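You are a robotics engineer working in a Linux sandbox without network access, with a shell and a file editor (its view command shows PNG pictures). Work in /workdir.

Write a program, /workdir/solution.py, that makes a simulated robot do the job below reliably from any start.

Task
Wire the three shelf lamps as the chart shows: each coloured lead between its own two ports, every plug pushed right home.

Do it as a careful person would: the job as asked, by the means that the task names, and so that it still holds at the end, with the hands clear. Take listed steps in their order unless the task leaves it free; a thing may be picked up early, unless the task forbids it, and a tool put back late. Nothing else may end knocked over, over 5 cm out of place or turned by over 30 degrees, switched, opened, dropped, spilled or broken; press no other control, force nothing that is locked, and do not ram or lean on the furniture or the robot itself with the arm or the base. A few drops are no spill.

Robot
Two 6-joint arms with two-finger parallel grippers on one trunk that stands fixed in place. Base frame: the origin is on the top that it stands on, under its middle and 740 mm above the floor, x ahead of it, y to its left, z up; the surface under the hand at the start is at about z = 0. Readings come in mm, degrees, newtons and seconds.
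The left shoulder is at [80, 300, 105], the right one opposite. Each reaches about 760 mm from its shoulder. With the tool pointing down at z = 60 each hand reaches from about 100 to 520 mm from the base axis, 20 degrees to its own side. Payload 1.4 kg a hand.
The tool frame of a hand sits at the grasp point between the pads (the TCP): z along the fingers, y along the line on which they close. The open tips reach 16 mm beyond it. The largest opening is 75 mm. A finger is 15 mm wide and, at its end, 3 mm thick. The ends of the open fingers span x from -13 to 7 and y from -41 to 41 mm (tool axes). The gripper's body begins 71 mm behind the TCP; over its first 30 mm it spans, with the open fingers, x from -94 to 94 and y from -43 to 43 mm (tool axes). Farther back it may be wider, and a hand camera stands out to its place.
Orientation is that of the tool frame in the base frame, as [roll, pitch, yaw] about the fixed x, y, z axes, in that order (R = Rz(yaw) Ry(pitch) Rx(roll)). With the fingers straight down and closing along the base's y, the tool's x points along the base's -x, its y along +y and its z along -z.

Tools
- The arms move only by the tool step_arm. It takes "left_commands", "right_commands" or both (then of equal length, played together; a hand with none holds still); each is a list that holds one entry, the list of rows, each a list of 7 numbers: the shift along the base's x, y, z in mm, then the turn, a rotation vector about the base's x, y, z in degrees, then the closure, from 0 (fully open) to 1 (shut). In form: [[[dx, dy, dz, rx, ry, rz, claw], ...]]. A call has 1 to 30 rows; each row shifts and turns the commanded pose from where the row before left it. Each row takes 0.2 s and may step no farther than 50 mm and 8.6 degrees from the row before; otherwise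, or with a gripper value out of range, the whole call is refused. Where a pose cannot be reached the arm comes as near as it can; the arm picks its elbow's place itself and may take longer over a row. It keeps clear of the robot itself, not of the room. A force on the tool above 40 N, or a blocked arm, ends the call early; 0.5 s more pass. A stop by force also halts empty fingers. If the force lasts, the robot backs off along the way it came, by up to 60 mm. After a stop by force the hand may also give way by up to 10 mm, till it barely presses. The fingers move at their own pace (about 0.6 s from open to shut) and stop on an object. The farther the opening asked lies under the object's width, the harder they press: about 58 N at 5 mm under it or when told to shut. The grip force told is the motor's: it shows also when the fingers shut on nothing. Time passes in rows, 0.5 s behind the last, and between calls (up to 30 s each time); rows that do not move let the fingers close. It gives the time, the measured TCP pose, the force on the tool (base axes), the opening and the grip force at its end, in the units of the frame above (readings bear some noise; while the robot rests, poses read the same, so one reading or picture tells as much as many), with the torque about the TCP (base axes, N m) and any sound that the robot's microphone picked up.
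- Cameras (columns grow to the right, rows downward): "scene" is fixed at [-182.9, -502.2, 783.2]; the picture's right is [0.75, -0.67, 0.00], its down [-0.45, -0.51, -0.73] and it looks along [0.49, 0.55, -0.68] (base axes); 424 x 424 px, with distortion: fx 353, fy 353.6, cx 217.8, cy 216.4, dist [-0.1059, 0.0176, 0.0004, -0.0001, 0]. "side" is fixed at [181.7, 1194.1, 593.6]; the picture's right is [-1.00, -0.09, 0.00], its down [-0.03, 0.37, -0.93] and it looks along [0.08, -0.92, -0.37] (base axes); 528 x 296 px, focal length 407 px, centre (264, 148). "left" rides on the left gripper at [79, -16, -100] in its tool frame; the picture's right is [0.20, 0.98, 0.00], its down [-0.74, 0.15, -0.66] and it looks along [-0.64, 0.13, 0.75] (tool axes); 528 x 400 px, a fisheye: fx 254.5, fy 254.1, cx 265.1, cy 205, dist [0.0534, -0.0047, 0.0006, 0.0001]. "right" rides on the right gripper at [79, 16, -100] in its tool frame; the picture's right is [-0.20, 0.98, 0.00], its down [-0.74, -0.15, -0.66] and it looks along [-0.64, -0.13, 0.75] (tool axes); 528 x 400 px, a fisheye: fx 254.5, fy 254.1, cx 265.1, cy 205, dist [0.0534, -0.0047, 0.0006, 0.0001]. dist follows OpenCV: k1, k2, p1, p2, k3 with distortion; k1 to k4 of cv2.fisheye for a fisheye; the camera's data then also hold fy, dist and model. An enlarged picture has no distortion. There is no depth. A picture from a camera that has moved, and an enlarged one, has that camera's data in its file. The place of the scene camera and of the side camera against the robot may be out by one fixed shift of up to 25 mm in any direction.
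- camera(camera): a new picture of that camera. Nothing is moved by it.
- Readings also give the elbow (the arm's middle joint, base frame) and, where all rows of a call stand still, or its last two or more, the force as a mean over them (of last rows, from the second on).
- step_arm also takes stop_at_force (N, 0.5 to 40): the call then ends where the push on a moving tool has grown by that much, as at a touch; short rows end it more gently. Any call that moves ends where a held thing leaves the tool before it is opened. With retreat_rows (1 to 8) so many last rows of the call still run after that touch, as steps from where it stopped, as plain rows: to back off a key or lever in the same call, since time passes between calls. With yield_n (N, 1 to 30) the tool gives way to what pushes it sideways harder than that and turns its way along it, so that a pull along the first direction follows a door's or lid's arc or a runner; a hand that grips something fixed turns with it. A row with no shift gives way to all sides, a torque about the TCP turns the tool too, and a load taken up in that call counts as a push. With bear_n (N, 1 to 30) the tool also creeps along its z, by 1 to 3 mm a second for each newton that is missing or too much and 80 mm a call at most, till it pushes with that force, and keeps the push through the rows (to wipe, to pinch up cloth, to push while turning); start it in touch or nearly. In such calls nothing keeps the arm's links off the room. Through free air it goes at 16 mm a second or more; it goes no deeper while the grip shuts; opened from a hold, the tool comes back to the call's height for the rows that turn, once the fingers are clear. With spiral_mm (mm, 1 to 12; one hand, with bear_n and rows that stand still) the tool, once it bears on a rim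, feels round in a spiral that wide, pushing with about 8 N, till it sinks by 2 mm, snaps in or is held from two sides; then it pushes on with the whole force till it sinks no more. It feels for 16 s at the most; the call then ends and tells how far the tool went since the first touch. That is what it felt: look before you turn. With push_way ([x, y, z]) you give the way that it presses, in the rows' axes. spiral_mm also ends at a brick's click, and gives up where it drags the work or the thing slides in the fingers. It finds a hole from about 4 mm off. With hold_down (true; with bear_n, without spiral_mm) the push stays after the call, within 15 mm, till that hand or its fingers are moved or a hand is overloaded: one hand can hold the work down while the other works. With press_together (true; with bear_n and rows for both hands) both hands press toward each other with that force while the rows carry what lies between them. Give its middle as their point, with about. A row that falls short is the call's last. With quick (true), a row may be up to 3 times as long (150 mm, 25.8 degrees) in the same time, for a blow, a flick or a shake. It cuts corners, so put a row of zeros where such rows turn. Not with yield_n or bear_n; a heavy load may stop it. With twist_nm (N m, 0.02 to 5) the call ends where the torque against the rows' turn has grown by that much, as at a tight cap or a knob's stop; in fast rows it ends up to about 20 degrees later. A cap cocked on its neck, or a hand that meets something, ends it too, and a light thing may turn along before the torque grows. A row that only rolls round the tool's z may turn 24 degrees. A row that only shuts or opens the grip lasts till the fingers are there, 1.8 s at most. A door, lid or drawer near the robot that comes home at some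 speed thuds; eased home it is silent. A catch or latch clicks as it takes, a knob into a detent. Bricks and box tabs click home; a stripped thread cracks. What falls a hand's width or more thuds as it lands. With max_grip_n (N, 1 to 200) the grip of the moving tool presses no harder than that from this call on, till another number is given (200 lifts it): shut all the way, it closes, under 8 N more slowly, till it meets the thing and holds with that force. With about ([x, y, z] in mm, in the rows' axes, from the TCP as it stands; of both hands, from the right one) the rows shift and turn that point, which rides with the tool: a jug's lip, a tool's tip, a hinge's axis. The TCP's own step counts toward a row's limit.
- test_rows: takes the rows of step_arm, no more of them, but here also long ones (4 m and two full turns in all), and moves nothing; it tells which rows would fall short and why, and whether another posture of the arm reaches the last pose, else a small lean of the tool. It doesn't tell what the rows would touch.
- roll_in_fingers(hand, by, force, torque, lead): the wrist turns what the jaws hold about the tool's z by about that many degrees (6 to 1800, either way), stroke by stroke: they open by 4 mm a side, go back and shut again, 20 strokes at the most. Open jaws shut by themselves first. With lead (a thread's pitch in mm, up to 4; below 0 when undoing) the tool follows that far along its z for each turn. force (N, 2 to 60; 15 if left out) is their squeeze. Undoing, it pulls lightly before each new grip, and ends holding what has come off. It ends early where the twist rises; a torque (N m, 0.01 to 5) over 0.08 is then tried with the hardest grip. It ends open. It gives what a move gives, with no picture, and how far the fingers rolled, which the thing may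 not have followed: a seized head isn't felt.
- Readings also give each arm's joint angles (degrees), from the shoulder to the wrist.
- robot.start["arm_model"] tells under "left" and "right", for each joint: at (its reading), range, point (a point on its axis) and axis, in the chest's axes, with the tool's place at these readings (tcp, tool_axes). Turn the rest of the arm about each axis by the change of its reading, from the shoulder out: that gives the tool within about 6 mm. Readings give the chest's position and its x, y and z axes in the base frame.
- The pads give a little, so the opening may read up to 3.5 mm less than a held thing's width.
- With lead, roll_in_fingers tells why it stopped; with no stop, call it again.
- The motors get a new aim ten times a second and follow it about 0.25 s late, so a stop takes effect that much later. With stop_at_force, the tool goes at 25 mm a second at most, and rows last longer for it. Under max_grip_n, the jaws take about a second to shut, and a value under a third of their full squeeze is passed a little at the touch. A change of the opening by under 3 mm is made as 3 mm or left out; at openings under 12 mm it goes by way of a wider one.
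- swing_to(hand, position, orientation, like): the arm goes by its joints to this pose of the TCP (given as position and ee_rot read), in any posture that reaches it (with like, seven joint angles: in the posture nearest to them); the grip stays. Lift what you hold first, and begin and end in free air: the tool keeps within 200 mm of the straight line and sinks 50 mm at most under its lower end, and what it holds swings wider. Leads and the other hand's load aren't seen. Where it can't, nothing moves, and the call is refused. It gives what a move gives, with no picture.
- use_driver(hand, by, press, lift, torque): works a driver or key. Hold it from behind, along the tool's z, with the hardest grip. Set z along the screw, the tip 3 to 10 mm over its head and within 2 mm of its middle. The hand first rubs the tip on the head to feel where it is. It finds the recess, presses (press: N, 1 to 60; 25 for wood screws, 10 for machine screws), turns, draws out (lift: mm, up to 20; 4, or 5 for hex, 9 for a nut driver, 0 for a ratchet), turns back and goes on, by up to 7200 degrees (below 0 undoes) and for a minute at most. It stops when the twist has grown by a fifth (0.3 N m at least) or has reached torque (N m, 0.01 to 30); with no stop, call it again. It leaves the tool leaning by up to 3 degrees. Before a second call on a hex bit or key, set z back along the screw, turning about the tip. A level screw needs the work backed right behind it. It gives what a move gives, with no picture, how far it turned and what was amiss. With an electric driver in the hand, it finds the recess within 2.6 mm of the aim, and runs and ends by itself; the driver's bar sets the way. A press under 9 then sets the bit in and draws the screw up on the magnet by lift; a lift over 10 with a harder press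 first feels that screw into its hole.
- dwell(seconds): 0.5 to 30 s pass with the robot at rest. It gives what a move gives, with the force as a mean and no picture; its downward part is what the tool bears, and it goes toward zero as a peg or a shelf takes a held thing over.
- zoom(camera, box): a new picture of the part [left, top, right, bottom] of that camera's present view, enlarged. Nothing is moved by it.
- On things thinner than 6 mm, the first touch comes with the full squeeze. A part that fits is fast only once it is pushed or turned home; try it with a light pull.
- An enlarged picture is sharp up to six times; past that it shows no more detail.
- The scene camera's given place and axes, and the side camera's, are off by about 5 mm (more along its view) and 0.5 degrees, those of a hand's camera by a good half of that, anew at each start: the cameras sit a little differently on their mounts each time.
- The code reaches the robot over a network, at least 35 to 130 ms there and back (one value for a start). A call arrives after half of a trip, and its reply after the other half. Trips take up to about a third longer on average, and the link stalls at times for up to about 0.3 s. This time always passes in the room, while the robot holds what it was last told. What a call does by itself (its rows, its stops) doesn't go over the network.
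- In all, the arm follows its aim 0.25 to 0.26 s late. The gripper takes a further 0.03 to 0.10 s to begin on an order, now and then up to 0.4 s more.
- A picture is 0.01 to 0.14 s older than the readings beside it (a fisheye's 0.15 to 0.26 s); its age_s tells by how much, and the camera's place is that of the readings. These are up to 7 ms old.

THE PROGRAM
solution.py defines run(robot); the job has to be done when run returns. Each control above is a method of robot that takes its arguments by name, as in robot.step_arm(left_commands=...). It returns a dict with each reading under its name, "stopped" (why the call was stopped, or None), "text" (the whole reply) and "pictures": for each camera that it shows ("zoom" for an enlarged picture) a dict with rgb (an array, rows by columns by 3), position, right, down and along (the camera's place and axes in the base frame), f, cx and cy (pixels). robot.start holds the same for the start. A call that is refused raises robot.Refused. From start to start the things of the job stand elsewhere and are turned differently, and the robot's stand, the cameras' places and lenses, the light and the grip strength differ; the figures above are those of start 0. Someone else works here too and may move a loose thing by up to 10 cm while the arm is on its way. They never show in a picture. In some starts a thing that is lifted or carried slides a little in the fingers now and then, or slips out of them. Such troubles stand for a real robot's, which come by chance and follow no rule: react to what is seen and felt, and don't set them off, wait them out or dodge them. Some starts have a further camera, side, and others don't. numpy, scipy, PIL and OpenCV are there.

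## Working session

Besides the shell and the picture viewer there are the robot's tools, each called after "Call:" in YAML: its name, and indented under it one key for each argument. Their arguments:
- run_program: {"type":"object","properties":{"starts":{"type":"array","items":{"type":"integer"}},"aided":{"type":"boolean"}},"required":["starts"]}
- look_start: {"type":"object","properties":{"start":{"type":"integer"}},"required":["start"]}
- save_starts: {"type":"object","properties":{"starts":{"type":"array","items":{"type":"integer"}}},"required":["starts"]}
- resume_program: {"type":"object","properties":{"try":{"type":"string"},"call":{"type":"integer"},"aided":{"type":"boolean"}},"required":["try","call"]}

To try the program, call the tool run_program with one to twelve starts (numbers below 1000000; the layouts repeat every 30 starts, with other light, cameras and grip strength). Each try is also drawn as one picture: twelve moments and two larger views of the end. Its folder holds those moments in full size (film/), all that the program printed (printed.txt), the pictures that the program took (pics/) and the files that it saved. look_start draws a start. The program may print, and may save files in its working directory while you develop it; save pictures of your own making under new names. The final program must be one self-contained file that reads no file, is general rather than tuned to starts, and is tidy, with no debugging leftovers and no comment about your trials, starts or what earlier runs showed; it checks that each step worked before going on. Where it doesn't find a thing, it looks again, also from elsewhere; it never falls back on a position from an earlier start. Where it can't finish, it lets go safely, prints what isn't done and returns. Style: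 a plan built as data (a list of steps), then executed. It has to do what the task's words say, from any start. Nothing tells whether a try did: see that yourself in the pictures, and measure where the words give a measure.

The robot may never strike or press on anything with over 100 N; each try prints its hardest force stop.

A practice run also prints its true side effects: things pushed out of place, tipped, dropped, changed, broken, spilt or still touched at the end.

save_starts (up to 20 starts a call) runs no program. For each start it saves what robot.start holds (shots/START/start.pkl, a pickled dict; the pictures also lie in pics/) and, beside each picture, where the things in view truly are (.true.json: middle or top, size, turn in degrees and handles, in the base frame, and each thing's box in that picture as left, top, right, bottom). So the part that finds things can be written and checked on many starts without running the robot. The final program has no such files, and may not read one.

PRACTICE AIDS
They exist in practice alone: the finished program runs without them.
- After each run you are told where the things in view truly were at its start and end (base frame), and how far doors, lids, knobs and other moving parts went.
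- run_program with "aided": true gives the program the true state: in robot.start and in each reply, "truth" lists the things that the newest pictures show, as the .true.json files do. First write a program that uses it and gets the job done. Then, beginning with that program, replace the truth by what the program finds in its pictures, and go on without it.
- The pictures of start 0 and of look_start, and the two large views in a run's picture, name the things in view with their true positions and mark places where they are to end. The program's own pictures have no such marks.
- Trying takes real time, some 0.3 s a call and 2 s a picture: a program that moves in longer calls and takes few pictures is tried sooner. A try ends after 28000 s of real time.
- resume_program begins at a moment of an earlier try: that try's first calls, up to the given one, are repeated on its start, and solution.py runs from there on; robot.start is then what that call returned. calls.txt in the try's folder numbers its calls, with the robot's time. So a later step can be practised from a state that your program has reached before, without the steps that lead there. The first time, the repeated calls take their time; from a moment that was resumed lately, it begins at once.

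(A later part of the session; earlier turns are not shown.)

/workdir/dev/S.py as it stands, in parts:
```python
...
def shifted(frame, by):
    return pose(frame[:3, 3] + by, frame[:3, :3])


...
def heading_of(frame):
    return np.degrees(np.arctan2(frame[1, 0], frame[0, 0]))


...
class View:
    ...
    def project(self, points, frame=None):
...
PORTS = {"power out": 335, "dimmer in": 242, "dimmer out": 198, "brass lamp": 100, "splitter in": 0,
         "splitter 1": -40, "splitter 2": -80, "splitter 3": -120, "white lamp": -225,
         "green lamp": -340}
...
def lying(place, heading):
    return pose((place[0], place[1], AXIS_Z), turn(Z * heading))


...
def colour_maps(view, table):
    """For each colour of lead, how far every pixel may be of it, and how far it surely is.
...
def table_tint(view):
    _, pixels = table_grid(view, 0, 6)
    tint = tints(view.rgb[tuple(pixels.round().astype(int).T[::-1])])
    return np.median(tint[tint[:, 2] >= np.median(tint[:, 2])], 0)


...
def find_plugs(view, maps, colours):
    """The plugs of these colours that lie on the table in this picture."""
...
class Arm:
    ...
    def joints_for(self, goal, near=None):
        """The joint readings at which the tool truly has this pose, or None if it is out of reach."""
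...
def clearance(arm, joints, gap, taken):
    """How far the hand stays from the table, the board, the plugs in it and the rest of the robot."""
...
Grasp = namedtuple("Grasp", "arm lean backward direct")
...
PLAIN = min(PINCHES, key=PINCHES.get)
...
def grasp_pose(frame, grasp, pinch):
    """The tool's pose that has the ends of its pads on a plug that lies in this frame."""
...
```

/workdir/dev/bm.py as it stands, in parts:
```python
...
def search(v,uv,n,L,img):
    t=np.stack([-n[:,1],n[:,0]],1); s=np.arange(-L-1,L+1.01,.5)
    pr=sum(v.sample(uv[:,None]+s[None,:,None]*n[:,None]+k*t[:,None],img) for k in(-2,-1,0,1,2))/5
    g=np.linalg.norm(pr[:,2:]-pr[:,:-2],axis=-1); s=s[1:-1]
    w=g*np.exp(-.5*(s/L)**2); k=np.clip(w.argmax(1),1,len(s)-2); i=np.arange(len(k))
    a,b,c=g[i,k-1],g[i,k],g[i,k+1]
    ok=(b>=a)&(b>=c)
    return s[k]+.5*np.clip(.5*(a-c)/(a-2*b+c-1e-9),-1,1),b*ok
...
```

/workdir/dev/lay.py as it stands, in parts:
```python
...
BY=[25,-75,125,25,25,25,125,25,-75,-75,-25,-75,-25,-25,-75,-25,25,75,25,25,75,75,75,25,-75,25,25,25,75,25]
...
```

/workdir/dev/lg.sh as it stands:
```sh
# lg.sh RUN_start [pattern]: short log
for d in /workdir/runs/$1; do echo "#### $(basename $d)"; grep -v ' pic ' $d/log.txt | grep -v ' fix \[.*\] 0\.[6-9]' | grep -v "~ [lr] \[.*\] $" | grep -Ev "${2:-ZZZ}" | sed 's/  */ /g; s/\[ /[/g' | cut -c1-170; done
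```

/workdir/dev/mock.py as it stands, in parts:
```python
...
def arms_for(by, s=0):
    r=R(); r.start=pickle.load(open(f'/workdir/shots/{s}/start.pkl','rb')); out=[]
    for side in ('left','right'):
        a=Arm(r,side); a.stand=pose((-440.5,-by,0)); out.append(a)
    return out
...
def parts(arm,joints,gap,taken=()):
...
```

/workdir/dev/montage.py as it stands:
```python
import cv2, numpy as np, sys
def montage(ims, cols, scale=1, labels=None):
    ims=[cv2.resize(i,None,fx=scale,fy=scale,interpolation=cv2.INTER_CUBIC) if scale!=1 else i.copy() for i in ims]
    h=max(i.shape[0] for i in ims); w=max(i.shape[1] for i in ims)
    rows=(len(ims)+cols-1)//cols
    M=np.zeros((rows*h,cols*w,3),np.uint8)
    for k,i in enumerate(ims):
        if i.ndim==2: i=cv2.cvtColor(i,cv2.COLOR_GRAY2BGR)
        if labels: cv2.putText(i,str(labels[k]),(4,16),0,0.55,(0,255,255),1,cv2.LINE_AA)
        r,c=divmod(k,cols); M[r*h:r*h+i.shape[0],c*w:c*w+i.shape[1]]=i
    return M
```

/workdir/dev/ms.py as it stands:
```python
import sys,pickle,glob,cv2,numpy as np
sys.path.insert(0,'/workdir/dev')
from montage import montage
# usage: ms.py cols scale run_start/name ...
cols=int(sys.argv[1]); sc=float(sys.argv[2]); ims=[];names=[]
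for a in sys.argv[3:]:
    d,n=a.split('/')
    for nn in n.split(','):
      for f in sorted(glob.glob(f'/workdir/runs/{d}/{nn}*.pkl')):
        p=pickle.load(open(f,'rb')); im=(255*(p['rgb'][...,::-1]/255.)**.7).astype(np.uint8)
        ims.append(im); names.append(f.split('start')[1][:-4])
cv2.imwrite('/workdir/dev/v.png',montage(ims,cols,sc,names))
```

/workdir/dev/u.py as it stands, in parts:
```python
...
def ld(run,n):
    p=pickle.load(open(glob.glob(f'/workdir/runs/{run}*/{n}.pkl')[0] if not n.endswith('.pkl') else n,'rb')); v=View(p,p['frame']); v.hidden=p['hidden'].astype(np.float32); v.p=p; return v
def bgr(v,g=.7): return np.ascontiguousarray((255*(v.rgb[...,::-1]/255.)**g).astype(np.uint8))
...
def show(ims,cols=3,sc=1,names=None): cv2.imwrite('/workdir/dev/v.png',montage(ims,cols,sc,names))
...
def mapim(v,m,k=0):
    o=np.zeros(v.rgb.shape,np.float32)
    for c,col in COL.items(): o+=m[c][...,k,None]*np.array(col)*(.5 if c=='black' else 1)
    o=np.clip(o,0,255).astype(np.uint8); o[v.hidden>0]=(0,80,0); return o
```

```bash
cd /workdir; cat > dev/ins2.py <<'E'
import sys,re,glob,numpy as np
vec=lambda l:[float(x) for x in re.search(r'\[([^\]]*)\]',l)[1].split()]
for f in sorted(glob.glob(f'/workdir/runs/{sys.argv[1]}/log.txt')):
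    n=0;port='';out=None
    for l in open(f):
        if '== put' in l: port=l.split('into ')[1].strip()
        if ' grasp (' in l: side=l.split("'")[1][0]
        if ' line [' in l: n+=1; last=vec(l)
        if ' touch [' in l:
            if out: print(out)
            out=f"{f.split('/')[-2]} {port:11s} {side} n={n} line={last} touch={vec(l)}"; n=0
        if ' pressed [' in l and out: out+=f" | {vec(l)[0]} {'SNAP' if 'True' in l else '-'}"
    print(out)
E
python dev/ins2.py '025*'; grep -h 'check ' runs/025*/log.txt | grep -v '==' | sed 's/  */ /g' | awk '{print}' | cut -c1-100 | awk '{k=$NF; for(i=1;i<=NF;i++) if($i ~ /^-?[0-9]+\.[0-9]+$/){print k,$i; break}}' | sort | awk '{a[$1]=a[$1]" "$2} END{for(k in a) print k,a[k]}'
```

```text
025_start0 power out   l n=2 line=[-4.7, -0.1, -0.9] touch=[-3.6, 0.4, 1.0] | 1.8 SNAP
025_start0 dimmer in   l n=4 line=[-2.6, 0.7, 0.7] touch=[-2.9, 0.7, 1.9] | 0.9 SNAP
025_start0 green lamp  r n=5 line=[-2.3, 0.4, -0.2] touch=[-5.1, 1.1, 1.5] | -0.6 SNAP
025_start0 splitter 3  r n=2 line=[-1.6, 0.5, 0.7] touch=[-2.4, -0.6, -0.0] | 2.1 SNAP
025_start0 brass lamp  l n=3 line=[-2.7, 0.2, -0.1] touch=[-0.9, 1.3, -0.2] | 3.7 SNAP
025_start0 splitter 2  r n=2 line=[-2.7, 0.3, 0.8] touch=[-0.7, -1.3, -0.2] | 3.6 SNAP
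025_start0 splitter 1  r n=3 line=[-2.9, -0.7, -0.4] touch=[-2.0, -2.4, 0.2] | 2.4 SNAP
025_start0 white lamp  r n=2 line=[-3.9, -0.1, -0.2] touch=[-1.4, -2.5, -0.6] | 4.2 SNAP
025_start0 splitter in l n=4 line=[-2.6, -0.2, 0.1] touch=[-5.6, 1.5, 0.1] | -1.9 SNAP
025_start0 dimmer out  l n=4 line=[-2.8, 0.6, 0.7] touch=[-4.5, 2.2, 0.8] | 1.3 SNAP
025_start1 power out   l n=2 line=[-3.7, 0.1, 0.0] touch=[-6.9, 1.1, -0.3] | 1.2 SNAP
025_start1 dimmer in   l n=3 line=[-3.4, 0.0, 0.3] touch=[-3.4, 1.3, 1.3] | 2.1 SNAP
025_start1 green lamp  r n=3 line=[-2.5, -0.5, -0.2] touch=[-3.2, 2.0, 0.8] | 1.8 SNAP
025_start1 splitter 3  r n=3 line=[-2.4, 0.2, 0.0] touch=[-2.6, -1.5, 0.4] | 2.5 SNAP
025_start1 brass lamp  r n=3 line=[-1.6, -0.2, 0.6] touch=[-3.5, -2.8, 0.5] | 0.4 SNAP
025_start1 splitter 2  r n=3 line=[-3.3, -0.6, -0.3] touch=[-1.4, -1.6, 0.0] | 3.8 SNAP
025_start1 splitter in l n=6 line=[-3.3, -0.9, -0.3] touch=[-2.6, 2.0, -0.3] | 0.7 SNAP
025_start1 dimmer out  r n=4 line=[-3.4, -1.2, 0.1] touch=[-2.6, -2.6, -0.1] | 0.3 SNAP
025_start1 splitter 1  r n=4 line=[-2.7, -0.5, -0.4] touch=[-1.1, -2.7, 0.4] | 3.3 SNAP
025_start11 green lamp  r n=3 line=[-2.1, 0.8, 0.1] touch=[-4.8, 0.5, 0.4] | 1.1 SNAP
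025_start11 splitter 3  r n=3 line=[-3.4, -0.4, -0.4] touch=[-1.7, -1.1, 0.4] | 4.2 SNAP
025_start11 power out   l n=4 line=[-2.9, 0.7, 0.2] touch=[-3.9, 1.8, 1.6] | -0.1 - | 2.8 SNAP
025_start11 dimmer in   l n=3 line=[-3.1, 0.6, 0.5] touch=[-3.2, 0.9, 0.5] | 1.2 SNAP
025_start11 brass lamp  r n=6 line=[-3.1, 0.1, -2.2] touch=[-2.1, -1.8, 0.1] | 1.8 SNAP
025_start11 splitter 2  r n=3 line=[-3.2, -0.3, 0.6] touch=[-2.5, -1.5, 0.3] | 3.2 SNAP
025_start11 splitter in l n=4 line=[-3.2, 0.8, -0.8] touch=[-1.8, 2.8, -0.1] | 1.6 SNAP
025_start11 splitter 1  r n=2 line=[-1.7, -0.5, 0.6] touch=[-1.1, -3.1, -0.3] | 5.3 SNAP
025_start11 white lamp  r n=3 line=[-2.0, -0.6, 0.4] touch=[-1.2, -1.9, 0.2] | 4.6 SNAP
025_start11 dimmer out  l n=5 line=[-1.2, -0.7, 1.0] touch=[-3.8, 1.0, -0.2] | 0.8 SNAP | -2.6 -
025_start21 power out   l n=2 line=[-4.1, -0.0, -0.9] touch=[-5.7, -3.2, -1.8] | -7.0 -
025_start21 power out   l n=4 line=[-3.7, -0.9, -0.7] touch=[-2.7, -2.1, 0.4] | 2.3 SNAP
025_start21 dimmer in   l n=5 line=[-3.3, -0.7, -0.6] touch=[-1.6, -0.7, 0.7] | 3.5 SNAP
025_start21 brass lamp  l n=3 line=[-2.7, 0.8, 0.1] touch=[-2.6, 2.2, 0.3] | 2.4 SNAP
025_start21 splitter 2  l n=6 line=[-2.7, -0.6, -0.4] touch=[-3.4, 2.6, 0.4] | 0.8 SNAP
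025_start21 splitter 1  r n=2 line=[-2.2, 0.0, 0.8] touch=[-0.8, -1.3, -0.1] | 2.5 SNAP
025_start21 white lamp  r n=3 line=[-3.8, -0.0, 0.1] touch=[-1.6, -2.8, -0.0] | 5.1 SNAP
025_start21 green lamp  r n=3 line=[-2.8, -0.1, -0.2] touch=[-1.0, -0.9, 1.8] | 3.4 SNAP
025_start21 splitter 3  r n=5 line=[-3.7, 0.8, -0.1] touch=[-2.1, -0.8, 0.1] | 2.2 SNAP
025_start21 splitter in l n=6 line=[-4.1, 0.6, 0.1] touch=[-3.2, 3.4, 0.4] | 0.2 SNAP
025_start21 dimmer out  l n=6 line=[-2.5, -0.4, 0.7] touch=[-4.2, 2.1, -0.2] | 1.9 SNAP
025_start25 green lamp  r n=2 line=[-4.1, 0.3, -0.2] touch=[-4.0, 0.0, 0.7] | 2.4 SNAP
025_start25 splitter 3  r n=3 line=[-2.2, -0.6, 0.8] touch=[-2.6, -0.4, 0.6] | 1.9 SNAP
025_start25 power out   l n=4 line=[-4.0, 0.4, -0.5] touch=[-1.9, -0.3, 0.7] | 0.4 - | 4.8 SNAP
025_start25 dimmer in   l n=4 line=[-3.8, 0.6, -0.9] touch=[-2.7, 1.1, 0.9] | 3.1 SNAP
025_start25 splitter in l n=5 line=[-3.0, 0.5, 0.5] touch=[-3.5, 2.0, 1.2] | 0.9 SNAP
025_start25 dimmer out  l n=2 line=[-3.5, 0.4, -0.3] touch=[-4.1, 1.8, 1.0] | 1.4 SNAP
025_start25 brass lamp  r n=6 line=[-3.2, 3.3, -0.0] touch=[-4.2, 0.3, 3.9] | -6.1 - | -5.1 -
025_start25 brass lamp  r n=4 line=[-3.5, 0.5, -1.0] touch=[-0.9, 2.8, 9.1] | -2.2 - | -1.8 - | -0.3 -
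025_start25 brass lamp  r n=6 line=[-2.9, 0.5, 2.9] touch=[0.1, 1.6, 4.9] | -2.6 - | -0.6 - | 0.2 -
025_start25 brass lamp  r n=6 line=[-3.6, -1.0, -3.0] touch=[0.2, 1.7, 8.9] | -2.3 - | -2.2 - | 10.0 SNAP
025_start25 splitter 1  r n=4 line=[-0.5, 0.4, 0.6] touch=[-3.6, 0.1, 3.3] | -5.4 - | 4.8 SNAP
025_start25 white lamp  r n=2 line=[-3.6, -0.3, -0.6] touch=[-1.8, -2.4, 0.0] | 4.4 SNAP
025_start7 green lamp  r n=2 line=[-4.6, 0.5, 0.0] touch=[-4.9, -0.0, 1.3] | -0.1 SNAP
025_start7 splitter 3  r n=3 line=[-2.2, -0.0, 1.0] touch=[-1.5, -1.3, 0.2] | 2.3 SNAP
025_start7 splitter in l n=4 line=[-1.7, 0.4, 0.7] touch=[-3.6, 2.8, 0.4] | 0.6 SNAP
025_start7 dimmer out  l n=5 line=[-3.8, 0.1, -0.5] touch=[-2.8, 2.0, 0.5] | 2.9 SNAP
025_start7 power out   l n=2 line=[-2.2, -0.5, -0.2] touch=[-3.2, -1.8, 0.5] | 1.0 SNAP
025_start7 dimmer in   l n=3 line=[-1.5, 0.6, 0.8] touch=[-2.2, 0.7, 0.3] | 3.1 SNAP
025_start7 brass lamp  l n=3 line=[-2.5, 0.1, 0.8] touch=[-2.0, 1.3, 0.7] | 3.4 SNAP
025_start7 splitter 2  l n=6 line=[-4.0, 1.9, -2.4] touch=[-3.7, 1.4, 0.6] | -0.3 SNAP
025_start7 splitter 1  r n=3 line=[-3.9, -0.7, -0.8] touch=[-1.0, -1.2, 0.6] | 2.9 SNAP
025_start7 white lamp  r n=5 line=[-2.9, -0.7, -0.3] touch=[-1.8, -1.6, 0.4] | 3.3 SNAP
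[426.0]  0.03 0.12 0.14 0.26 0.27 0.28
[427.0]  -0.01 -0.02 -0.03 -0.04 -0.05 -0.11 -0.11 -0.12 -0.13 -0.14 -0.16 -0.18 -0.19 -0.2 -0.23 -0.24 -0.25 -0.26 -0.28 -0.29 -0.29 -0.3 -0.32 -0.36 -0.38 -0.38 -0.42 -0.42 -0.44 -0.44 -0.48 -0.54 -0.56 -0.57 -0.57 -0.58 -0.59 -0.6 -0.64 -0.7 -0.8 -0.83 -0.86 -0.87 -0.92 -0.93 -1.24 -1.45 0.02 0.04 0.27 0.33 0.36 0.58 0.71 2.42
```

```bash
cd /workdir; for s in 0 11 21; do sh dev/lg.sh "025_start$s" 'line \[|down \[|touch|errors|mount|chart|board|between|hover|test 1. every|test . every|hold|pressed.*True|snap' | grep -B9 -A1 '!!' | cut -c1-250; done; grep -h 'test' runs/025*/log.txt | grep -v 'every row' | cut -c1-220 | head -20
```

```text
 401 c218 seen blu[-114.9 326.2]-19/0.90
 401 c219 top [-143.7 240.3] -19 0.86 303 362
 401 c219 pinch Pinch(along=10, gap=28.0, tips=2.5) 85.5
 401 c219 grasp None
 404 c221 seen
 404 c225 drag [-214.9 264.6] 166 [-40. -69.3 0. ]
 408 c228 fix [0.5 1. -0.6 -0.2 0.5 0.3] 0.58 0
 423 c234 shut 1.5
 424 c235 ~ l [-211.8 265.1 18.1] F [3.3, 0.9, 0.7] ["left hand out of reach, approached as far as the arm can: row 1 (row 1: the arm would meet the robot's body; short b
 424 c235 !! the left arm fell short
 427 c237 plan splitter 1 white lamp splitter in dimmer out
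--
 434 c244 drag [-132.5 -394.2] 163 [-80. 0. 0.]
 456 c253 shut 4.4
 465 c258 seen yel[-65.5 -320.6]-16/0.99
 465 c259 top [-65.8 -319.8] -16 0.98 326 510
 465 c259 pinch Pinch(along=7, gap=20, tips=5.3) 58.9
 465 c259 grasp None
 468 c261 seen yel[-67. -320.2]-17/0.96
 468 c263 drag [-156.2 -288.9] 152 [-69.3 -40. 0. ]
 486 c271 shut 0.0
 486 c271 !! the fingers missed the yellow cable
 489 c273 plan splitter 1 white lamp splitter in dimmer out
 436 c249 seen yel[-57.4 -318.5]-36/0.97 yel[-107.8 -391.5]-33/0.84
 440 c251 seen yel[-107.6 -392.2]-33/0.89
 443 c253 seen yel[-55.8 -319.1]-35/0.98 yel[-109.4 -393.5]-36/0.86
 446 c255 seen
 449 c257 seen yel[-108.3 -391.4]-35/0.98 yel[-56.9 -318.4]-36/0.89
 452 c259 seen
 458 c262 seen
 458 c262 drag [-138.8 141.5] 76 [-80. 0. 0.]
 484 c272 shut 0.0
 484 c272 !! the fingers missed the blue cable
 487 c274 plan dimmer out splitter 1 white lamp
--
 525 c295 seen yel[-56. -319.9]-36/0.98 yel[-106.7 -393.2]-30/0.85
 529 c297 seen yel[-106.3 -394.9]-34/0.86
 532 c299 seen yel[-55.9 -319.3]-36/0.98 yel[-109.8 -393.6]-37/0.82
 535 c301 seen
 539 c303 seen yel[-108.1 -391.3]-35/0.98 yel[-57. -318.2]-36/0.88
 542 c305 seen
 547 c308 seen
 547 c308 drag [-148.2 148.9] 63 [-80. 0. 0.]
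 567 c316 shut 0.0
 567 c316 !! the fingers missed the blue cable
 570 c318 plan dimmer out splitter 1 white lamp
--
 830 c448 seen yel[-56.9 -322.2]-38/0.96 blu[-130.3 95.2]-26/0.84
 834 c450 seen blu[-129.6 95.1]-26/0.82
 834 c451 top [-130.7 94.8] -28 0.89 287 1180
 834 c451 pinch Pinch(along=7, gap=20, tips=5.3) 69.8
 834 c451 grasp None
 837 c453 seen blu[-129.5 94.9]-25/0.87
 837 c453 drag [-172.9 119.2] 145 [-52. -30. 0.]
 842 c455 fix [-0.5 -0.3 -1.5 -0.4 -0.5 -0.1] 0.51 1
 856 c461 shut 2.0
 861 c464 !! the blue plug could not be taken
 864 c466 plan splitter 1 white lamp dimmer out
 590 c327 draw out 20.0
 593 c330 lay [-100. -120.] 30
 609 c336 seen ora[-121.9 -84. ]58/1.00 blu[-80.2 166.5]10/0.95
 609 c337 top [-100. -120.] 30 0.0 72 236
 612 c339 seen ora[-122.1 -84. ]58/0.97 blu[-79.6 164.6]7/0.95
 612 c340 top [-120.7 -83.9] 58 0.96 112 490
 612 c340 pinch Pinch(along=16, gap=28.0, tips=2.5) 0.0
 612 c340 grasp ('right', (35, False, True))
 616 c341 ~ l [-75.5 -78.7 104.1] F [-7.1, 7.1, -5.6] ['left hand out of reach, approached as far as the arm can: row 1 (row 1: joint 4 at its end (1 is at the shoulder);
 616 c341 !! the left arm fell short
 616 c341 plan splitter 3 splitter in dimmer out
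 616 c341 == put a orange plug into splitter 3
 617 c343 seen blu[-79.6 164.7]7/0.97 ora[-122.1 -84.2]58/0.97
 617 c344 top [-121.9 -84. ] 58 0.96 107 447
 617 c344 pinch Pinch(along=16, gap=28.0, tips=2.5) 0.0
 617 c344 grasp ('right', (35, False, True))
 620 c345 ~ l [-76.3 -80.6 105.9] F [-7.7, 6.2, -5.7] ['left hand out of reach, approached as far as the arm can: row 1 (row 1: joint 4 at its end (1 is at the shoulder);
 620 c345 !! the left arm fell short
 620 c345 plan splitter 3 splitter in dimmer out
--
 893 c495 grasp ('left', (35, False, True))
 909 c504 shut 11.2
 941 c520 plan power out dimmer in dimmer out brass lamp splitter in splitter 1 splitter 2 splitter 3 white lamp green lamp
 941 c520 == check power out
 946 c523 check power out -0.3 [0.94, 1.0] [2. 71.5 146.5] [427.0]
 946 c523 == check dimmer in
 946 c524 check dimmer in -0.29 [0.94, 0.97] [2.2 164.5 146.5] [427.0]
 946 c524 == check dimmer out
 949 c527 check dimmer out 0.71 [0.96, 1.0] [5.2 91.8 111.5] [427.0]
 967 c534 !! the fingers did not get down to the lead
 970 c536 plan power out dimmer in dimmer out brass lamp splitter in splitter 1 splitter 2 splitter 3 white lamp green lamp
  498 c281     test 1 right hand would fall short: row 1 (row 1: the arm would meet the robot's body; short by 48.0 mm and 9.0 degrees; no clear posture reaches the last po
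  498 c282     test 1 right hand would fall short: row 1 (row 1: the arm would meet the robot's body; short by 5.0 mm and 2.0 degrees; no clear posture reaches the last pos
  498 c285     test 1 right hand would fall short: row 1 (row 1: the arm would meet the robot's body; short by 57.0 mm and 10.0 degrees; no clear posture reaches the last p
  498 c286     test 1 right hand would fall short: row 1 (row 1: the arm would meet the robot's body; short by 19.0 mm and 7.0 degrees; no clear posture reaches the last po
  498 c287     test 1 right hand would fall short: row 1 (row 1: the arm would meet the robot's body; short by 24.0 mm and 4.0 degrees; no clear posture reaches the last po
  498 c288     test 1 right hand would fall short: row 1 (row 1: the arm would meet the robot's body; short by 5.0 mm and 2.0 degrees; no clear posture reaches the last pos
  498 c291     test 1 right hand would fall short: row 1 (row 1: the arm would meet the robot's body; short by 62.0 mm and 11.0 degrees; no clear posture reaches the last p
  498 c292     test 1 right hand would fall short: row 1 (row 1: the arm would meet the robot's body; short by 22.0 mm and 8.0 degrees; no clear posture reaches the last po
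  498 c295     test 1 right hand would fall short: row 1 (row 1: the arm would meet the robot's body; short by 47.0 mm and 8.0 degrees; no clear posture reaches the last po
  498 c296     test 1 right hand would fall short: row 1 (row 1: the arm would meet the robot's body; short by 22.0 mm and 8.0 degrees; no clear posture reaches the last po
  498 c299     test 1 right hand would fall short: row 1 (row 1: the arm would meet the robot's body; short by 70.0 mm and 12.0 degrees; no clear posture reaches the last p
  498 c300     test 1 right hand would fall short: row 1 (row 1: the arm would meet the robot's body; short by 29.0 mm and 9.0 degrees; no clear posture reaches the last po
  498 c303     test 1 right hand would fall short: row 1 (row 1: the arm would meet the robot's body; short by 18.0 mm and 3.0 degrees; no clear posture reaches the last po
  498 c304     test 1 right hand would fall short: row 1 (row 1: the arm would meet the robot's body; short by 22.0 mm and 8.0 degrees; no clear posture reaches the last po
  498 c307     test 1 right hand would fall short: row 1 (row 1: the arm would meet the robot's body; short by 54.0 mm and 10.0 degrees; no clear posture reaches the last p
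  498 c308     test 1 right hand would fall short: row 1 (row 1: the arm would meet the robot's body; short by 29.0 mm and 9.0 degrees; no clear posture reaches the last po
  498 c311     test 1 right hand would fall short: row 1 (row 1: the arm would meet the robot's body; short by 6.0 mm and 1.0 degrees; no clear posture reaches the last pos
  498 c312     test 1 right hand would fall short: row 1 (row 1: the arm would meet the robot's body; short by 22.0 mm and 8.0 degrees; no clear posture reaches the last po
```

```bash
cd /workdir; sh dev/lg.sh "025_start0" 'line \[|down \[|touch|errors|mount|chart|board|between|hover|test|hold|pressed.*True|snap|check' | awk '$1>=395' | cut -c1-130; grep ' pic ' runs/025_start0/log.txt | awk '$1>395 && $1<760' | awk '{print $1,$4}' | tr '\n' ';'
```

```text
 396 c215 == put a blue plug into splitter in
 401 c218 seen blu[-114.9 326.2]-19/0.90
 401 c219 top [-143.7 240.3] -19 0.86 303 362
 401 c219 pinch Pinch(along=10, gap=28.0, tips=2.5) 85.5
 401 c219 grasp None
 404 c221 seen
 404 c225 drag [-214.9 264.6] 166 [-40. -69.3 0. ]
 408 c228 fix [0.5 1. -0.6 -0.2 0.5 0.3] 0.58 0
 423 c234 shut 1.5
 424 c235 ~ l [-211.8 265.1 18.1] F [3.3, 0.9, 0.7] ["left hand out of reach, approached as far as the arm can: row 1 (row 1: the 
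 424 c235 !! the left arm fell short
 427 c237 plan splitter 1 white lamp splitter in dimmer out
 427 c237 == put a yellow plug into splitter 1
 431 c241 seen yel[-90.4 -406.8]-16/0.98 yel[-66.2 -320.5]-17/0.98
 431 c242 top [-66. -319.5] -16 1.0 331 551
 431 c242 pinch Pinch(along=7, gap=20, tips=5.3) 56.9
 431 c242 grasp None
 434 c244 seen yel[-90.6 -406.8]-16/0.99 yel[-66.7 -320.3]-17/0.98
 434 c244 drag [-132.5 -394.2] 163 [-80. 0. 0.]
 456 c253 shut 4.4
 465 c258 seen yel[-65.5 -320.6]-16/0.99
 465 c259 top [-65.8 -319.8] -16 0.98 326 510
 465 c259 pinch Pinch(along=7, gap=20, tips=5.3) 58.9
 465 c259 grasp None
 468 c261 seen yel[-67. -320.2]-17/0.96
 468 c263 drag [-156.2 -288.9] 152 [-69.3 -40. 0. ]
 486 c271 shut 0.0
 486 c271 !! the fingers missed the yellow cable
 489 c273 plan splitter 1 white lamp splitter in dimmer out
 489 c273 == put a yellow plug into splitter 1
 492 c275 seen yel[-66.2 -325.4]-19/0.90
 492 c276 top [-66.9 -325.1] -22 0.95 224 346
 492 c276 pinch Pinch(along=22, gap=28.0, tips=5.3) 49.8
 492 c276 grasp None
 495 c278 seen yel[-65.8 -324.5]-20/0.88
 498 c280 seen yel[-164.2 -413.2]-25/0.98 yel[-65.8 -324. ]-20/0.65
 498 c312 drag [-204. -393.8] 153 [-0. -80. 0.]
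 521 c320 shut 4.8
 529 c325 seen yel[-65.8 -324.6]-20/0.86
 529 c326 top [-65.8 -324.6] -20 0.93 265 479
 529 c326 pinch Pinch(along=22, gap=28.0, tips=5.3) 71.0
 529 c326 grasp None
 532 c328 seen yel[-65.8 -324.8]-20/0.80 yel[-168. -480.7]-40/0.73
 532 c330 drag [-156.8 -294. ] 157 [-69.3 -40. 0. ]
 551 c338 shut 2.9
 560 c344 seen yel[-97. -337.7]-6/0.96
 560 c345 top [-65.5 -323.9] -18 0.0 431 469
 563 c347 seen yel[-97.1 -337.5]-6/0.95
 563 c348 top [-97. -336.9] -6 0.94 166 542
 563 c348 pinch Pinch(along=19, gap=20, tips=2.5) 3.0
 563 c349 grasp ('right', (35, False, True))
 582 c360 shut 11.6
 610 c375 == put a yellow plug into white lamp
 614 c377 seen yel[-135.2 -323.7]-67/0.99
 614 c378 top [-164.2 -413.2] -25 0.0 0 0
 617 c380 seen yel[-135.1 -326.1]-66/0.94
 617 c381 top [-135.5 -325.2] -66 0.97 181 573
 617 c381 pinch Pinch(along=7, gap=20, tips=2.5) 16.0
 617 c381 grasp ('right', (20, False, False))
 635 c390 shut 11.6
 636 c393 lay [-100. -225.] 0
 648 c399 seen yel[-97.5 -237.1]-38/0.96
 648 c400 top [-97.9 -236.3] -37 0.97 0 0
 648 c400 pinch Pinch(along=16, gap=28.0, tips=2.5) 0.0
 648 c400 grasp ('right', (35, False, True))
 662 c408 shut 11.6
 684 c421 == put a blue plug into splitter in
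 689 c424 seen blu[-115.1 326. ]-19/0.94
 692 c426 seen blu[-115.1 325.9]-19/0.97
 692 c427 top [-114.8 326. ] -19 0.97 277 594
 692 c427 pinch Pinch(along=7, gap=20, tips=2.5) 12.0
 692 c427 grasp ('left', (20, False, False))
 711 c437 shut 11.4
 713 c440 lay [-100. 180.] 0
 724 c446 seen blu[-101.1 168.3]-34/0.97
 724 c447 top [-101.1 168.3] -33 0.98 0 0
 724 c447 pinch Pinch(along=16, gap=28.0, tips=2.5) 0.0
 724 c448 grasp ('left', (35, False, True))
 738 c456 shut 11.2
 766 c471 == put a blue plug into dimmer out
 769 c473 seen blu[-54.2 196.6]61/0.98
 772 c475 seen blu[-53.8 198.1]61/0.98
 772 c476 top [-53.6 198. ] 61 0.99 281 479
 772 c476 pinch Pinch(along=16, gap=20, tips=2.5) 1.5
 772 c476 grasp ('left', (35, False, True))
 790 c485 shut 11.2
 818 c499 plan power out dimmer in dimmer out brass lamp splitter in splitter 1 splitter 2 splitter 3 white lamp green lamp
 835 c510 fix [0.7 1.9 -2.5 0.8 -0.2 -0.5] 0.58 0
 854 c523 fix [-1.5 -1.2 -1. -0.1 0.2 0.1] 0.58 0
 858 c527 == take the hands away
401 066w;401 067t;404 068w;408 069w;431 070w;431 071t;434 072w;442 073w;465 074w;465 075t;468 076w;472 077w;492 078w;492 079t;495 080w;498 081w;507 082w;529 083w;529 084t;532 085w;537 086w;560 087w;560 088t;563 089w;563 090t;567 091w;567 092v;581 093g;584 094h;591 095w;591 096h;614 097w;614 098t;617 099w;617 100t;623 101w;623 102v;633 103g;636 104h;648 105w;648 106t;653 107w;653 108v;660 109g;663 110h;670 111w;670 112h;689 113w;692 114w;692 115t;703 116w;703 117v;710 118g;713 119h;724 120w;724 121t;729 122w;729 123v;736 124g;739 125h;744 126w;744 127h;
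```

```bash
cd /workdir; sh dev/lg.sh "025_start11" 'line \[|down \[|touch|errors|mount|chart|board|between|hover|test|hold|pressed.*True|snap|check|seen$|seen yel[^b]*$' | awk '$1>=330 || /plan/' | cut -c1-130; grep ' pic ' runs/025_start11/log.txt | awk '$1>330 && $1<1000' | awk '{print $1,$4}' | tr '\n' ';'
```

```text
 48 c26 plan green lamp splitter 3 power out dimmer in brass lamp splitter 2 splitter in dimmer out splitter 1 white lamp
 344 c195 == put a blue plug into splitter in
 350 c198 seen blu[-159.8 286.9]35/0.67
 350 c199 top [-139.9 197.3] 24 0.0 0 0
 353 c201 seen blu[-160.9 287.1]38/0.73
 353 c202 top [-160.5 286.8] 37 0.84 323 483
 353 c202 pinch Pinch(along=13, gap=28.0, tips=2.5) 1.0
 353 c202 grasp ('left', (35, False, True))
 372 c212 shut 11.5
 402 c228 == put a blue plug into dimmer out
 407 c232 fix [-1.2 0.4 1.4 0. 0.1 0.1] 0.58 0
 458 c262 drag [-138.8 141.5] 76 [-80. 0. 0.]
 484 c272 shut 0.0
 484 c272 !! the fingers missed the blue cable
 487 c274 plan dimmer out splitter 1 white lamp
 487 c274 == put a blue plug into dimmer out
 547 c308 drag [-148.2 148.9] 63 [-80. 0. 0.]
 567 c316 shut 0.0
 567 c316 !! the fingers missed the blue cable
 570 c318 plan dimmer out splitter 1 white lamp
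 570 c318 == put a blue plug into dimmer out
 574 c320 seen blu[-47.9 220.3]61/0.68
 577 c322 seen blu[-49.5 215.9]60/0.65
 577 c323 top [-52.9 211.2] 62 0.74 314 1016
 577 c323 pinch Pinch(along=7, gap=20, tips=5.3) 54.8
 577 c323 grasp None
 579 c325 seen blu[-49.3 216. ]59/0.65
 579 c325 drag [-121. 128.6] -153 [-60. 0. 0.]
 601 c333 shut 2.5
 613 c339 top [-54.2 211.3] 49 0.38 359 858
 679 c375 drag [-93.8 64.8] 107 [-40. -69.3 0. ]
 705 c385 shut 1.8
 729 c396 seen blu[-72. 194.9]49/0.64
 732 c399 top [-72.4 194.5] 49 0.79 321 796
 732 c399 pinch Pinch(along=22, gap=28.0, tips=2.5) 149.0
 732 c399 grasp None
 735 c401 drag [-132.8 135.6] -159 [-69.3 -40. 0. ]
 749 c405 fix None None None
 763 c411 shut 2.0
 775 c416 seen blu[-100.7 131. ]2/0.88
 778 c418 seen blu[-100.3 130.8]3/0.90
 778 c419 top [-100. 131.2] 4 0.91 147 452
 778 c419 pinch Pinch(along=7, gap=20, tips=5.3) 25.2
 778 c419 grasp None
 780 c421 seen blu[-101. 130.9]3/0.90
 780 c421 drag [-141.5 130.4] -180 [-69.3 -40. 0. ]
 798 c429 shut 5.5
 806 c435 top [-101. 130.9] 3 0.03 105 197
 812 c439 fix [-0.1 -0. 0.6 -0.1 0.2 0.2] 0.55 0
 830 c448 seen yel[-56.9 -322.2]-38/0.96 blu[-130.3 95.2]-26/0.84
 834 c450 seen blu[-129.6 95.1]-26/0.82
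 834 c451 top [-130.7 94.8] -28 0.89 287 1180
 834 c451 pinch Pinch(along=7, gap=20, tips=5.3) 69.8
 834 c451 grasp None
 837 c453 seen blu[-129.5 94.9]-25/0.87
 837 c453 drag [-172.9 119.2] 145 [-52. -30. 0.]
 842 c455 fix [-0.5 -0.3 -1.5 -0.4 -0.5 -0.1] 0.51 1
 856 c461 shut 2.0
 861 c464 !! the blue plug could not be taken
 864 c466 plan splitter 1 white lamp dimmer out
 864 c466 == put a yellow plug into splitter 1
 868 c469 top [-56.4 -318.2] -35 0.99 102 249
 868 c469 pinch Pinch(along=16, gap=28.0, tips=2.5) 0.0
 868 c469 grasp ('right', (35, False, True))
 892 c482 shut 11.2
 914 c495 == put a yellow plug into white lamp
 918 c498 top [-106.5 -378.6] -80 0.97 0 137
 918 c498 pinch Pinch(along=16, gap=28.0, tips=2.5) 0.0
 918 c498 grasp ('right', (35, False, True))
 932 c506 shut 11.5
 958 c520 == put a blue plug into dimmer out
 962 c522 seen blu[-123.6 91. ]-28/0.86
 962 c523 top [-125.2 91.5] -28 0.87 325 1397
 962 c523 pinch Pinch(along=7, gap=20, tips=5.3) 87.8
 962 c523 grasp None
 965 c525 seen blu[-124.7 91.8]-30/0.86 ora[-131. -229.8]-39/0.64
 965 c525 drag [-178.3 135.1] 124 [-69.3 -40. 0. ]
 988 c534 shut 2.0
 998 c540 top [-125.3 95.7] -37 0.01 357 937
 1014 c548 seen blu[-149.9 79.5]-33/0.98
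 1018 c550 seen blu[-149.8 81. ]-33/0.98
 1018 c551 top [-149.8 80.8] -34 0.98 147 559
 1018 c551 pinch Pinch(along=16, gap=28.0, tips=2.5) 0.0
 1018 c551 grasp ('left', (35, False, True))
 1031 c559 shut 11.5
 1031 c559 draw out 11.0
 1062 c576 plan power out dimmer in dimmer out brass lamp splitter in splitter 1 splitter 2 splitter 3 white lamp green lamp
 1083 c587 shut 11.2
 1085 c588 ~ l [-23.3 336.5 46.4] F [1.7, 0.0, -3.7] ['stopped in row 11 (left hand): the arm was blocked; the commanded pose is n
 1085 c588 pressed [-2.6 336.8 34.6] False 0 29
 1099 c597 fix [-2.6 -0.2 0.8 0.3 0.4 1. ] 0.59 0
 1111 c604 fix [0.5 0.9 0.5 0.2 -0. 0.3] 0.55 0
 1111 c606 plan power out
 1120 c610 == take the hands away
350 062w;350 063t;353 064w;353 065t;364 066w;364 067v;370 068g;373 069h;381 070w;381 071h;404 072w;407 073w;410 074w;413 075w;419 076w;423 077w;428 078w;431 079w;436 080w;440 081w;443 082w;446 083w;449 084w;452 085w;458 086w;471 087w;492 088w;495 089w;498 090w;501 091w;507 092w;510 093w;517 094w;520 095w;525 096w;529 097w;532 098w;535 099w;539 100w;542 101w;547 102w;553 103w;574 104w;577 105w;577 106t;579 107w;587 108w;613 109w;613 110t;616 111w;619 112w;622 113w;626 114w;632 115w;638 116w;644 117w;651 118w;656 119w;660 120w;663 121w;666 122w;670 123w;673 124w;679 125w;691 126w;715 127w;722 128w;729 129w;732 130w;732 131t;735 132w;749 133w;775 134w;778 135w;778 136t;780 137w;784 138w;806 139w;806 140t;809 141w;812 142w;818 143w;825 144w;830 145w;834 146w;834 147t;837 148w;842 149w;868 150w;868 151t;873 152w;873 153v;886 154g;890 155g;894 156h;900 157w;900 158h;918 159w;918 160t;924 161w;924 162v;931 163g;934 164h;941 165w;941 166h;962 167w;962 168t;965 169w;974 170w;998 171w;998 172t;
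```

```bash
cd /workdir/dev; python ms.py 4 0.75 025_start0/066w,067t,070w,071t,074w,079t,090t,100t 025_start11/062w,065t,072w,104w,106t,131t,136t,147t
```

```text
(no output)
```

View /workdir/dev/v.png

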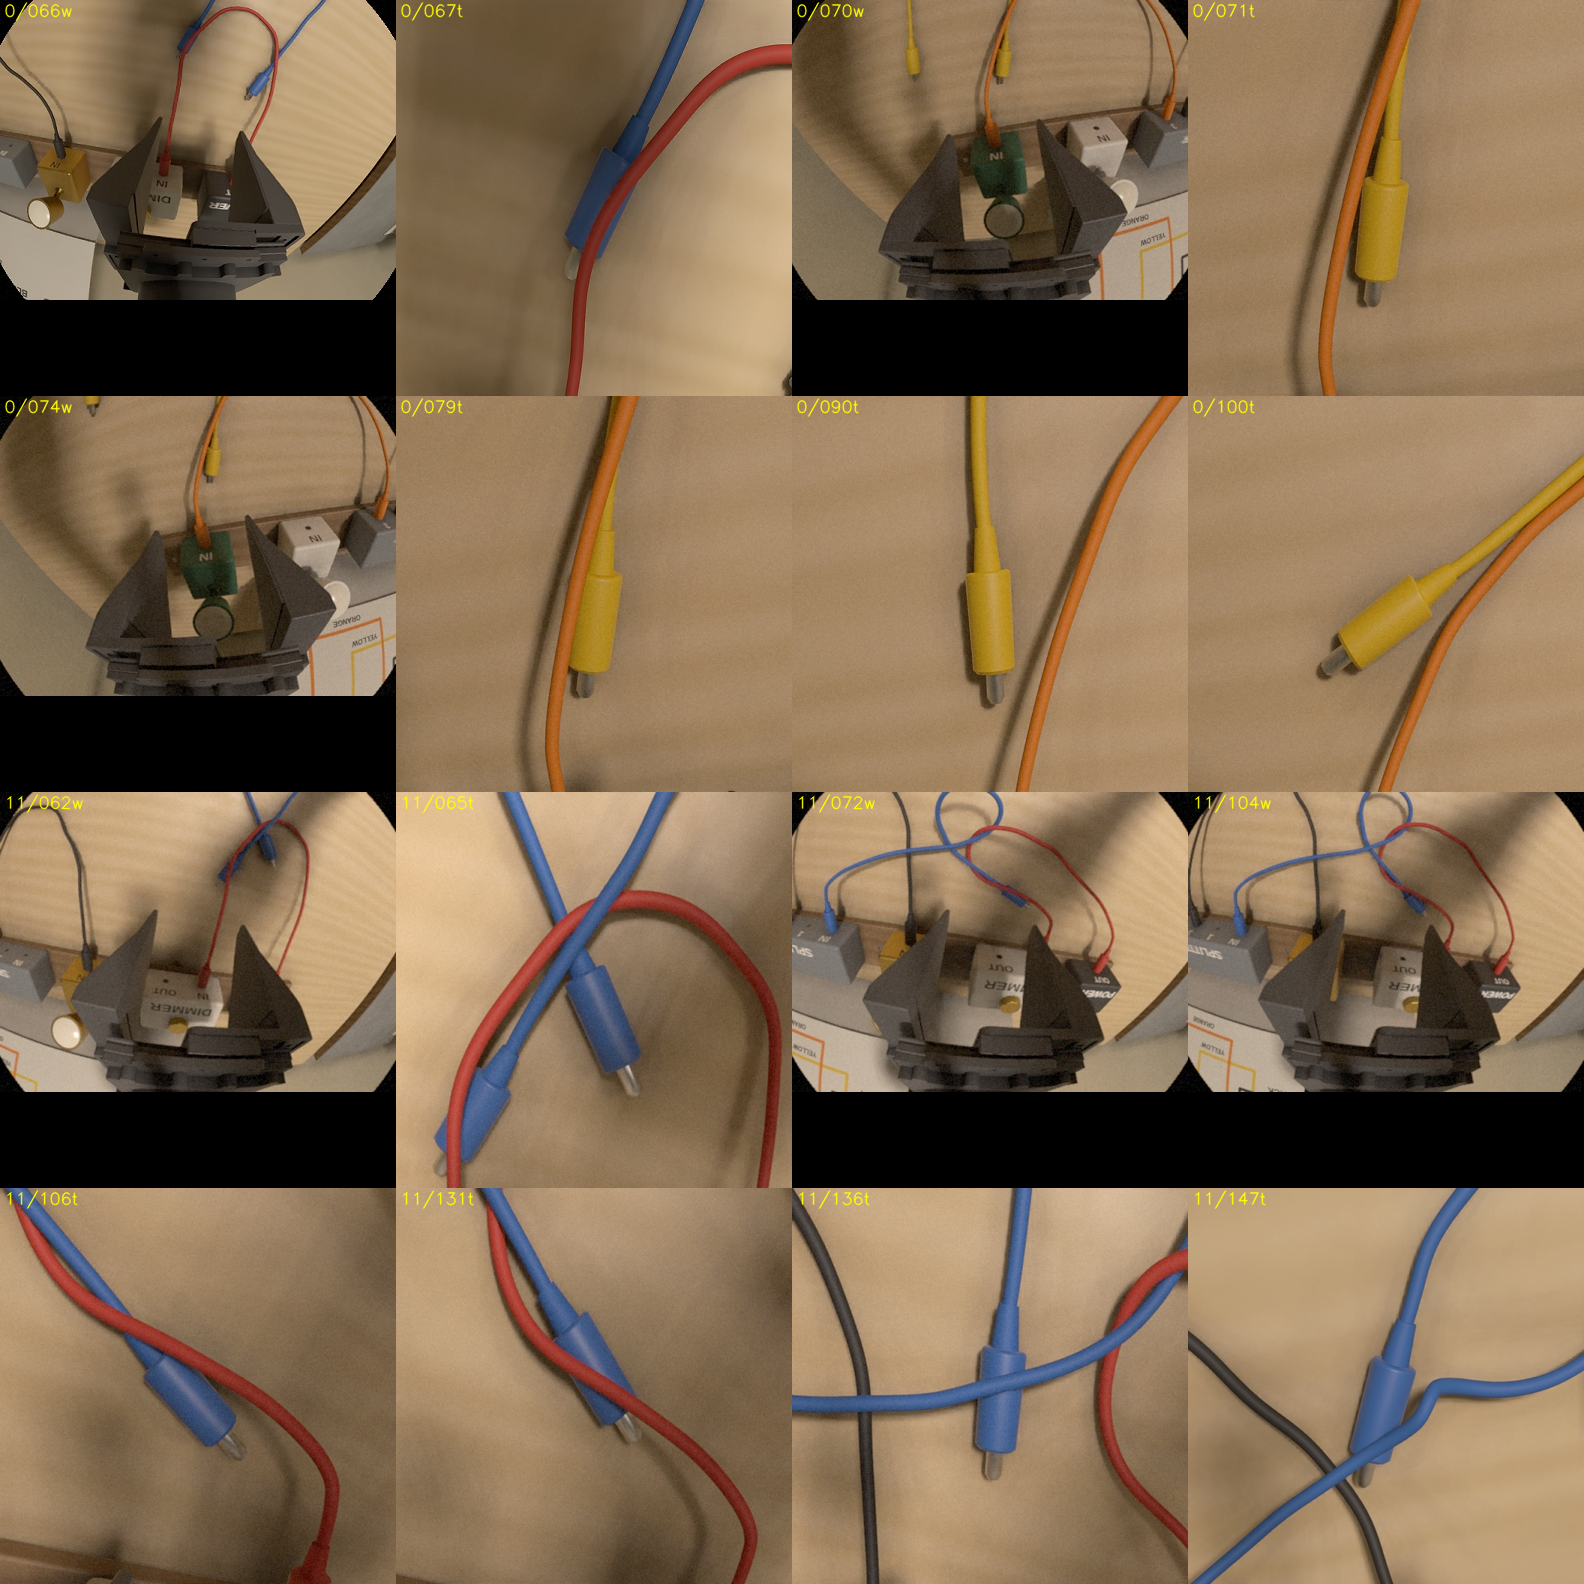

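```bash
cd /workdir/dev; cat > t32.py <<'E'
from mock import *
from lay import layout,BY,W
class Rb(R):
    def test_rows(s,**k): return dict(text='every row is in reach')
arms=arms_for(BY[1])
for a in arms: a.robot=Rb()
f=lying((-38.7,-379.4),-62); a=arms[1]; seated=set(PORTS)-{'white lamp'}
for lean in (35,20,0,-20,-35):
  for b in (0,1):
    t=grasp_pose(f,Grasp(a,lean,b,False),PLAIN); j=a.joints_for(t); j2=a.joints_for(shifted(t,Z*70))
    print(lean,b,None if j is None else (round(clearance(a,j,28,seated),1),parts(a,j,28)), None if j2 is None else round(clearance(a,j2,28,seated),1))
E
python t32.py
```

```text
35 0 (np.float64(0.0), {'room': (np.float64(10.0), np.int64(11)), 'hand': np.float64(35.0), 'posts': array([581., 156., 356., 565., 543.]), 'margin': np.float64(51.8), 'joints': array([-15.,   9., 123.,  22., 115.,  41.])}) 32.4
35 1 None None
20 0 (np.float64(0.0), {'room': (np.float64(9.1), np.int64(11)), 'hand': np.float64(69.0), 'posts': array([603., 169., 378., 587., 564.]), 'margin': np.float64(45.7), 'joints': array([-21.,  17., 109.,  39., 103.,  39.])}) 28.9
20 1 None None
0 0 (np.float64(0.3), {'room': (np.float64(8.9), np.int64(5)), 'hand': np.float64(89.0), 'posts': array([644., 195., 418., 627., 602.]), 'margin': np.float64(28.5), 'joints': array([-27.,  31.,  90.,  59.,  90.,  35.])}) 21.1
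0 1 None None
-20 0 (np.float64(4.9), {'room': (np.float64(4.9), np.int64(5)), 'hand': np.float64(54.0), 'posts': array([681., 222., 455., 664., 637.]), 'margin': np.float64(5.4), 'joints': array([-31.,  49.,  66.,  83.,  80.,  30.])}) None
-20 1 None None
-35 0 None None
-35 1 None None
```

```bash
cd /workdir/dev; cat > t33.py <<'E'
from u import *
ims=[]
for run,n,g in (('025_start11','072w',(-50,215)),('025_start11','104w',(-50,215)),('025_start11','062w',(-140,200)),('025_start0','066w',(-144,240)),('025_start25','062w',(-104,246))):
    v=ld(run,n); m=colour_maps(v,table_tint(v)); c=v.project(np.array([*g,6.])).astype(int)
    print(run,n,[(p.colour,p.frame[:2,3],round(heading_of(p.frame)),round(p.score,2)) for p in find_plugs(v,m,['blue'])])
    for im in (bgr(v),mapim(v,m,0)):
        im=cv2.copyMakeBorder(im,60,60,60,60,0)[c[1]:c[1]+120,c[0]:c[0]+120]; ims.append(cv2.resize(im,None,fx=3,fy=3,interpolation=cv2.INTER_CUBIC))
show(ims,4)
E
grep ' pic ' ../runs/025_start25/log.txt | awk '$1>330 && $1<350'; python t33.py
```

```text
  335 c182     pic 055w
  335 c183     pic 056t
  338 c185     pic 057w
  341 c187     pic 058w
  343 c189     pic 059w
  343 c190     pic 060t
  346 c192     pic 061w
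025_start11 072w []
025_start11 104w [('blue', array([-47.93, 220.35]), 61, np.float64(0.68))]
025_start11 062w [('blue', array([-159.76,  286.9 ]), 35, np.float64(0.67))]
025_start0 066w [('blue', array([-114.88,  326.17]), -19, np.float64(0.9))]
025_start25 062w [('blue', array([-102.93,  244.63]), 52, np.float64(0.84))]
```

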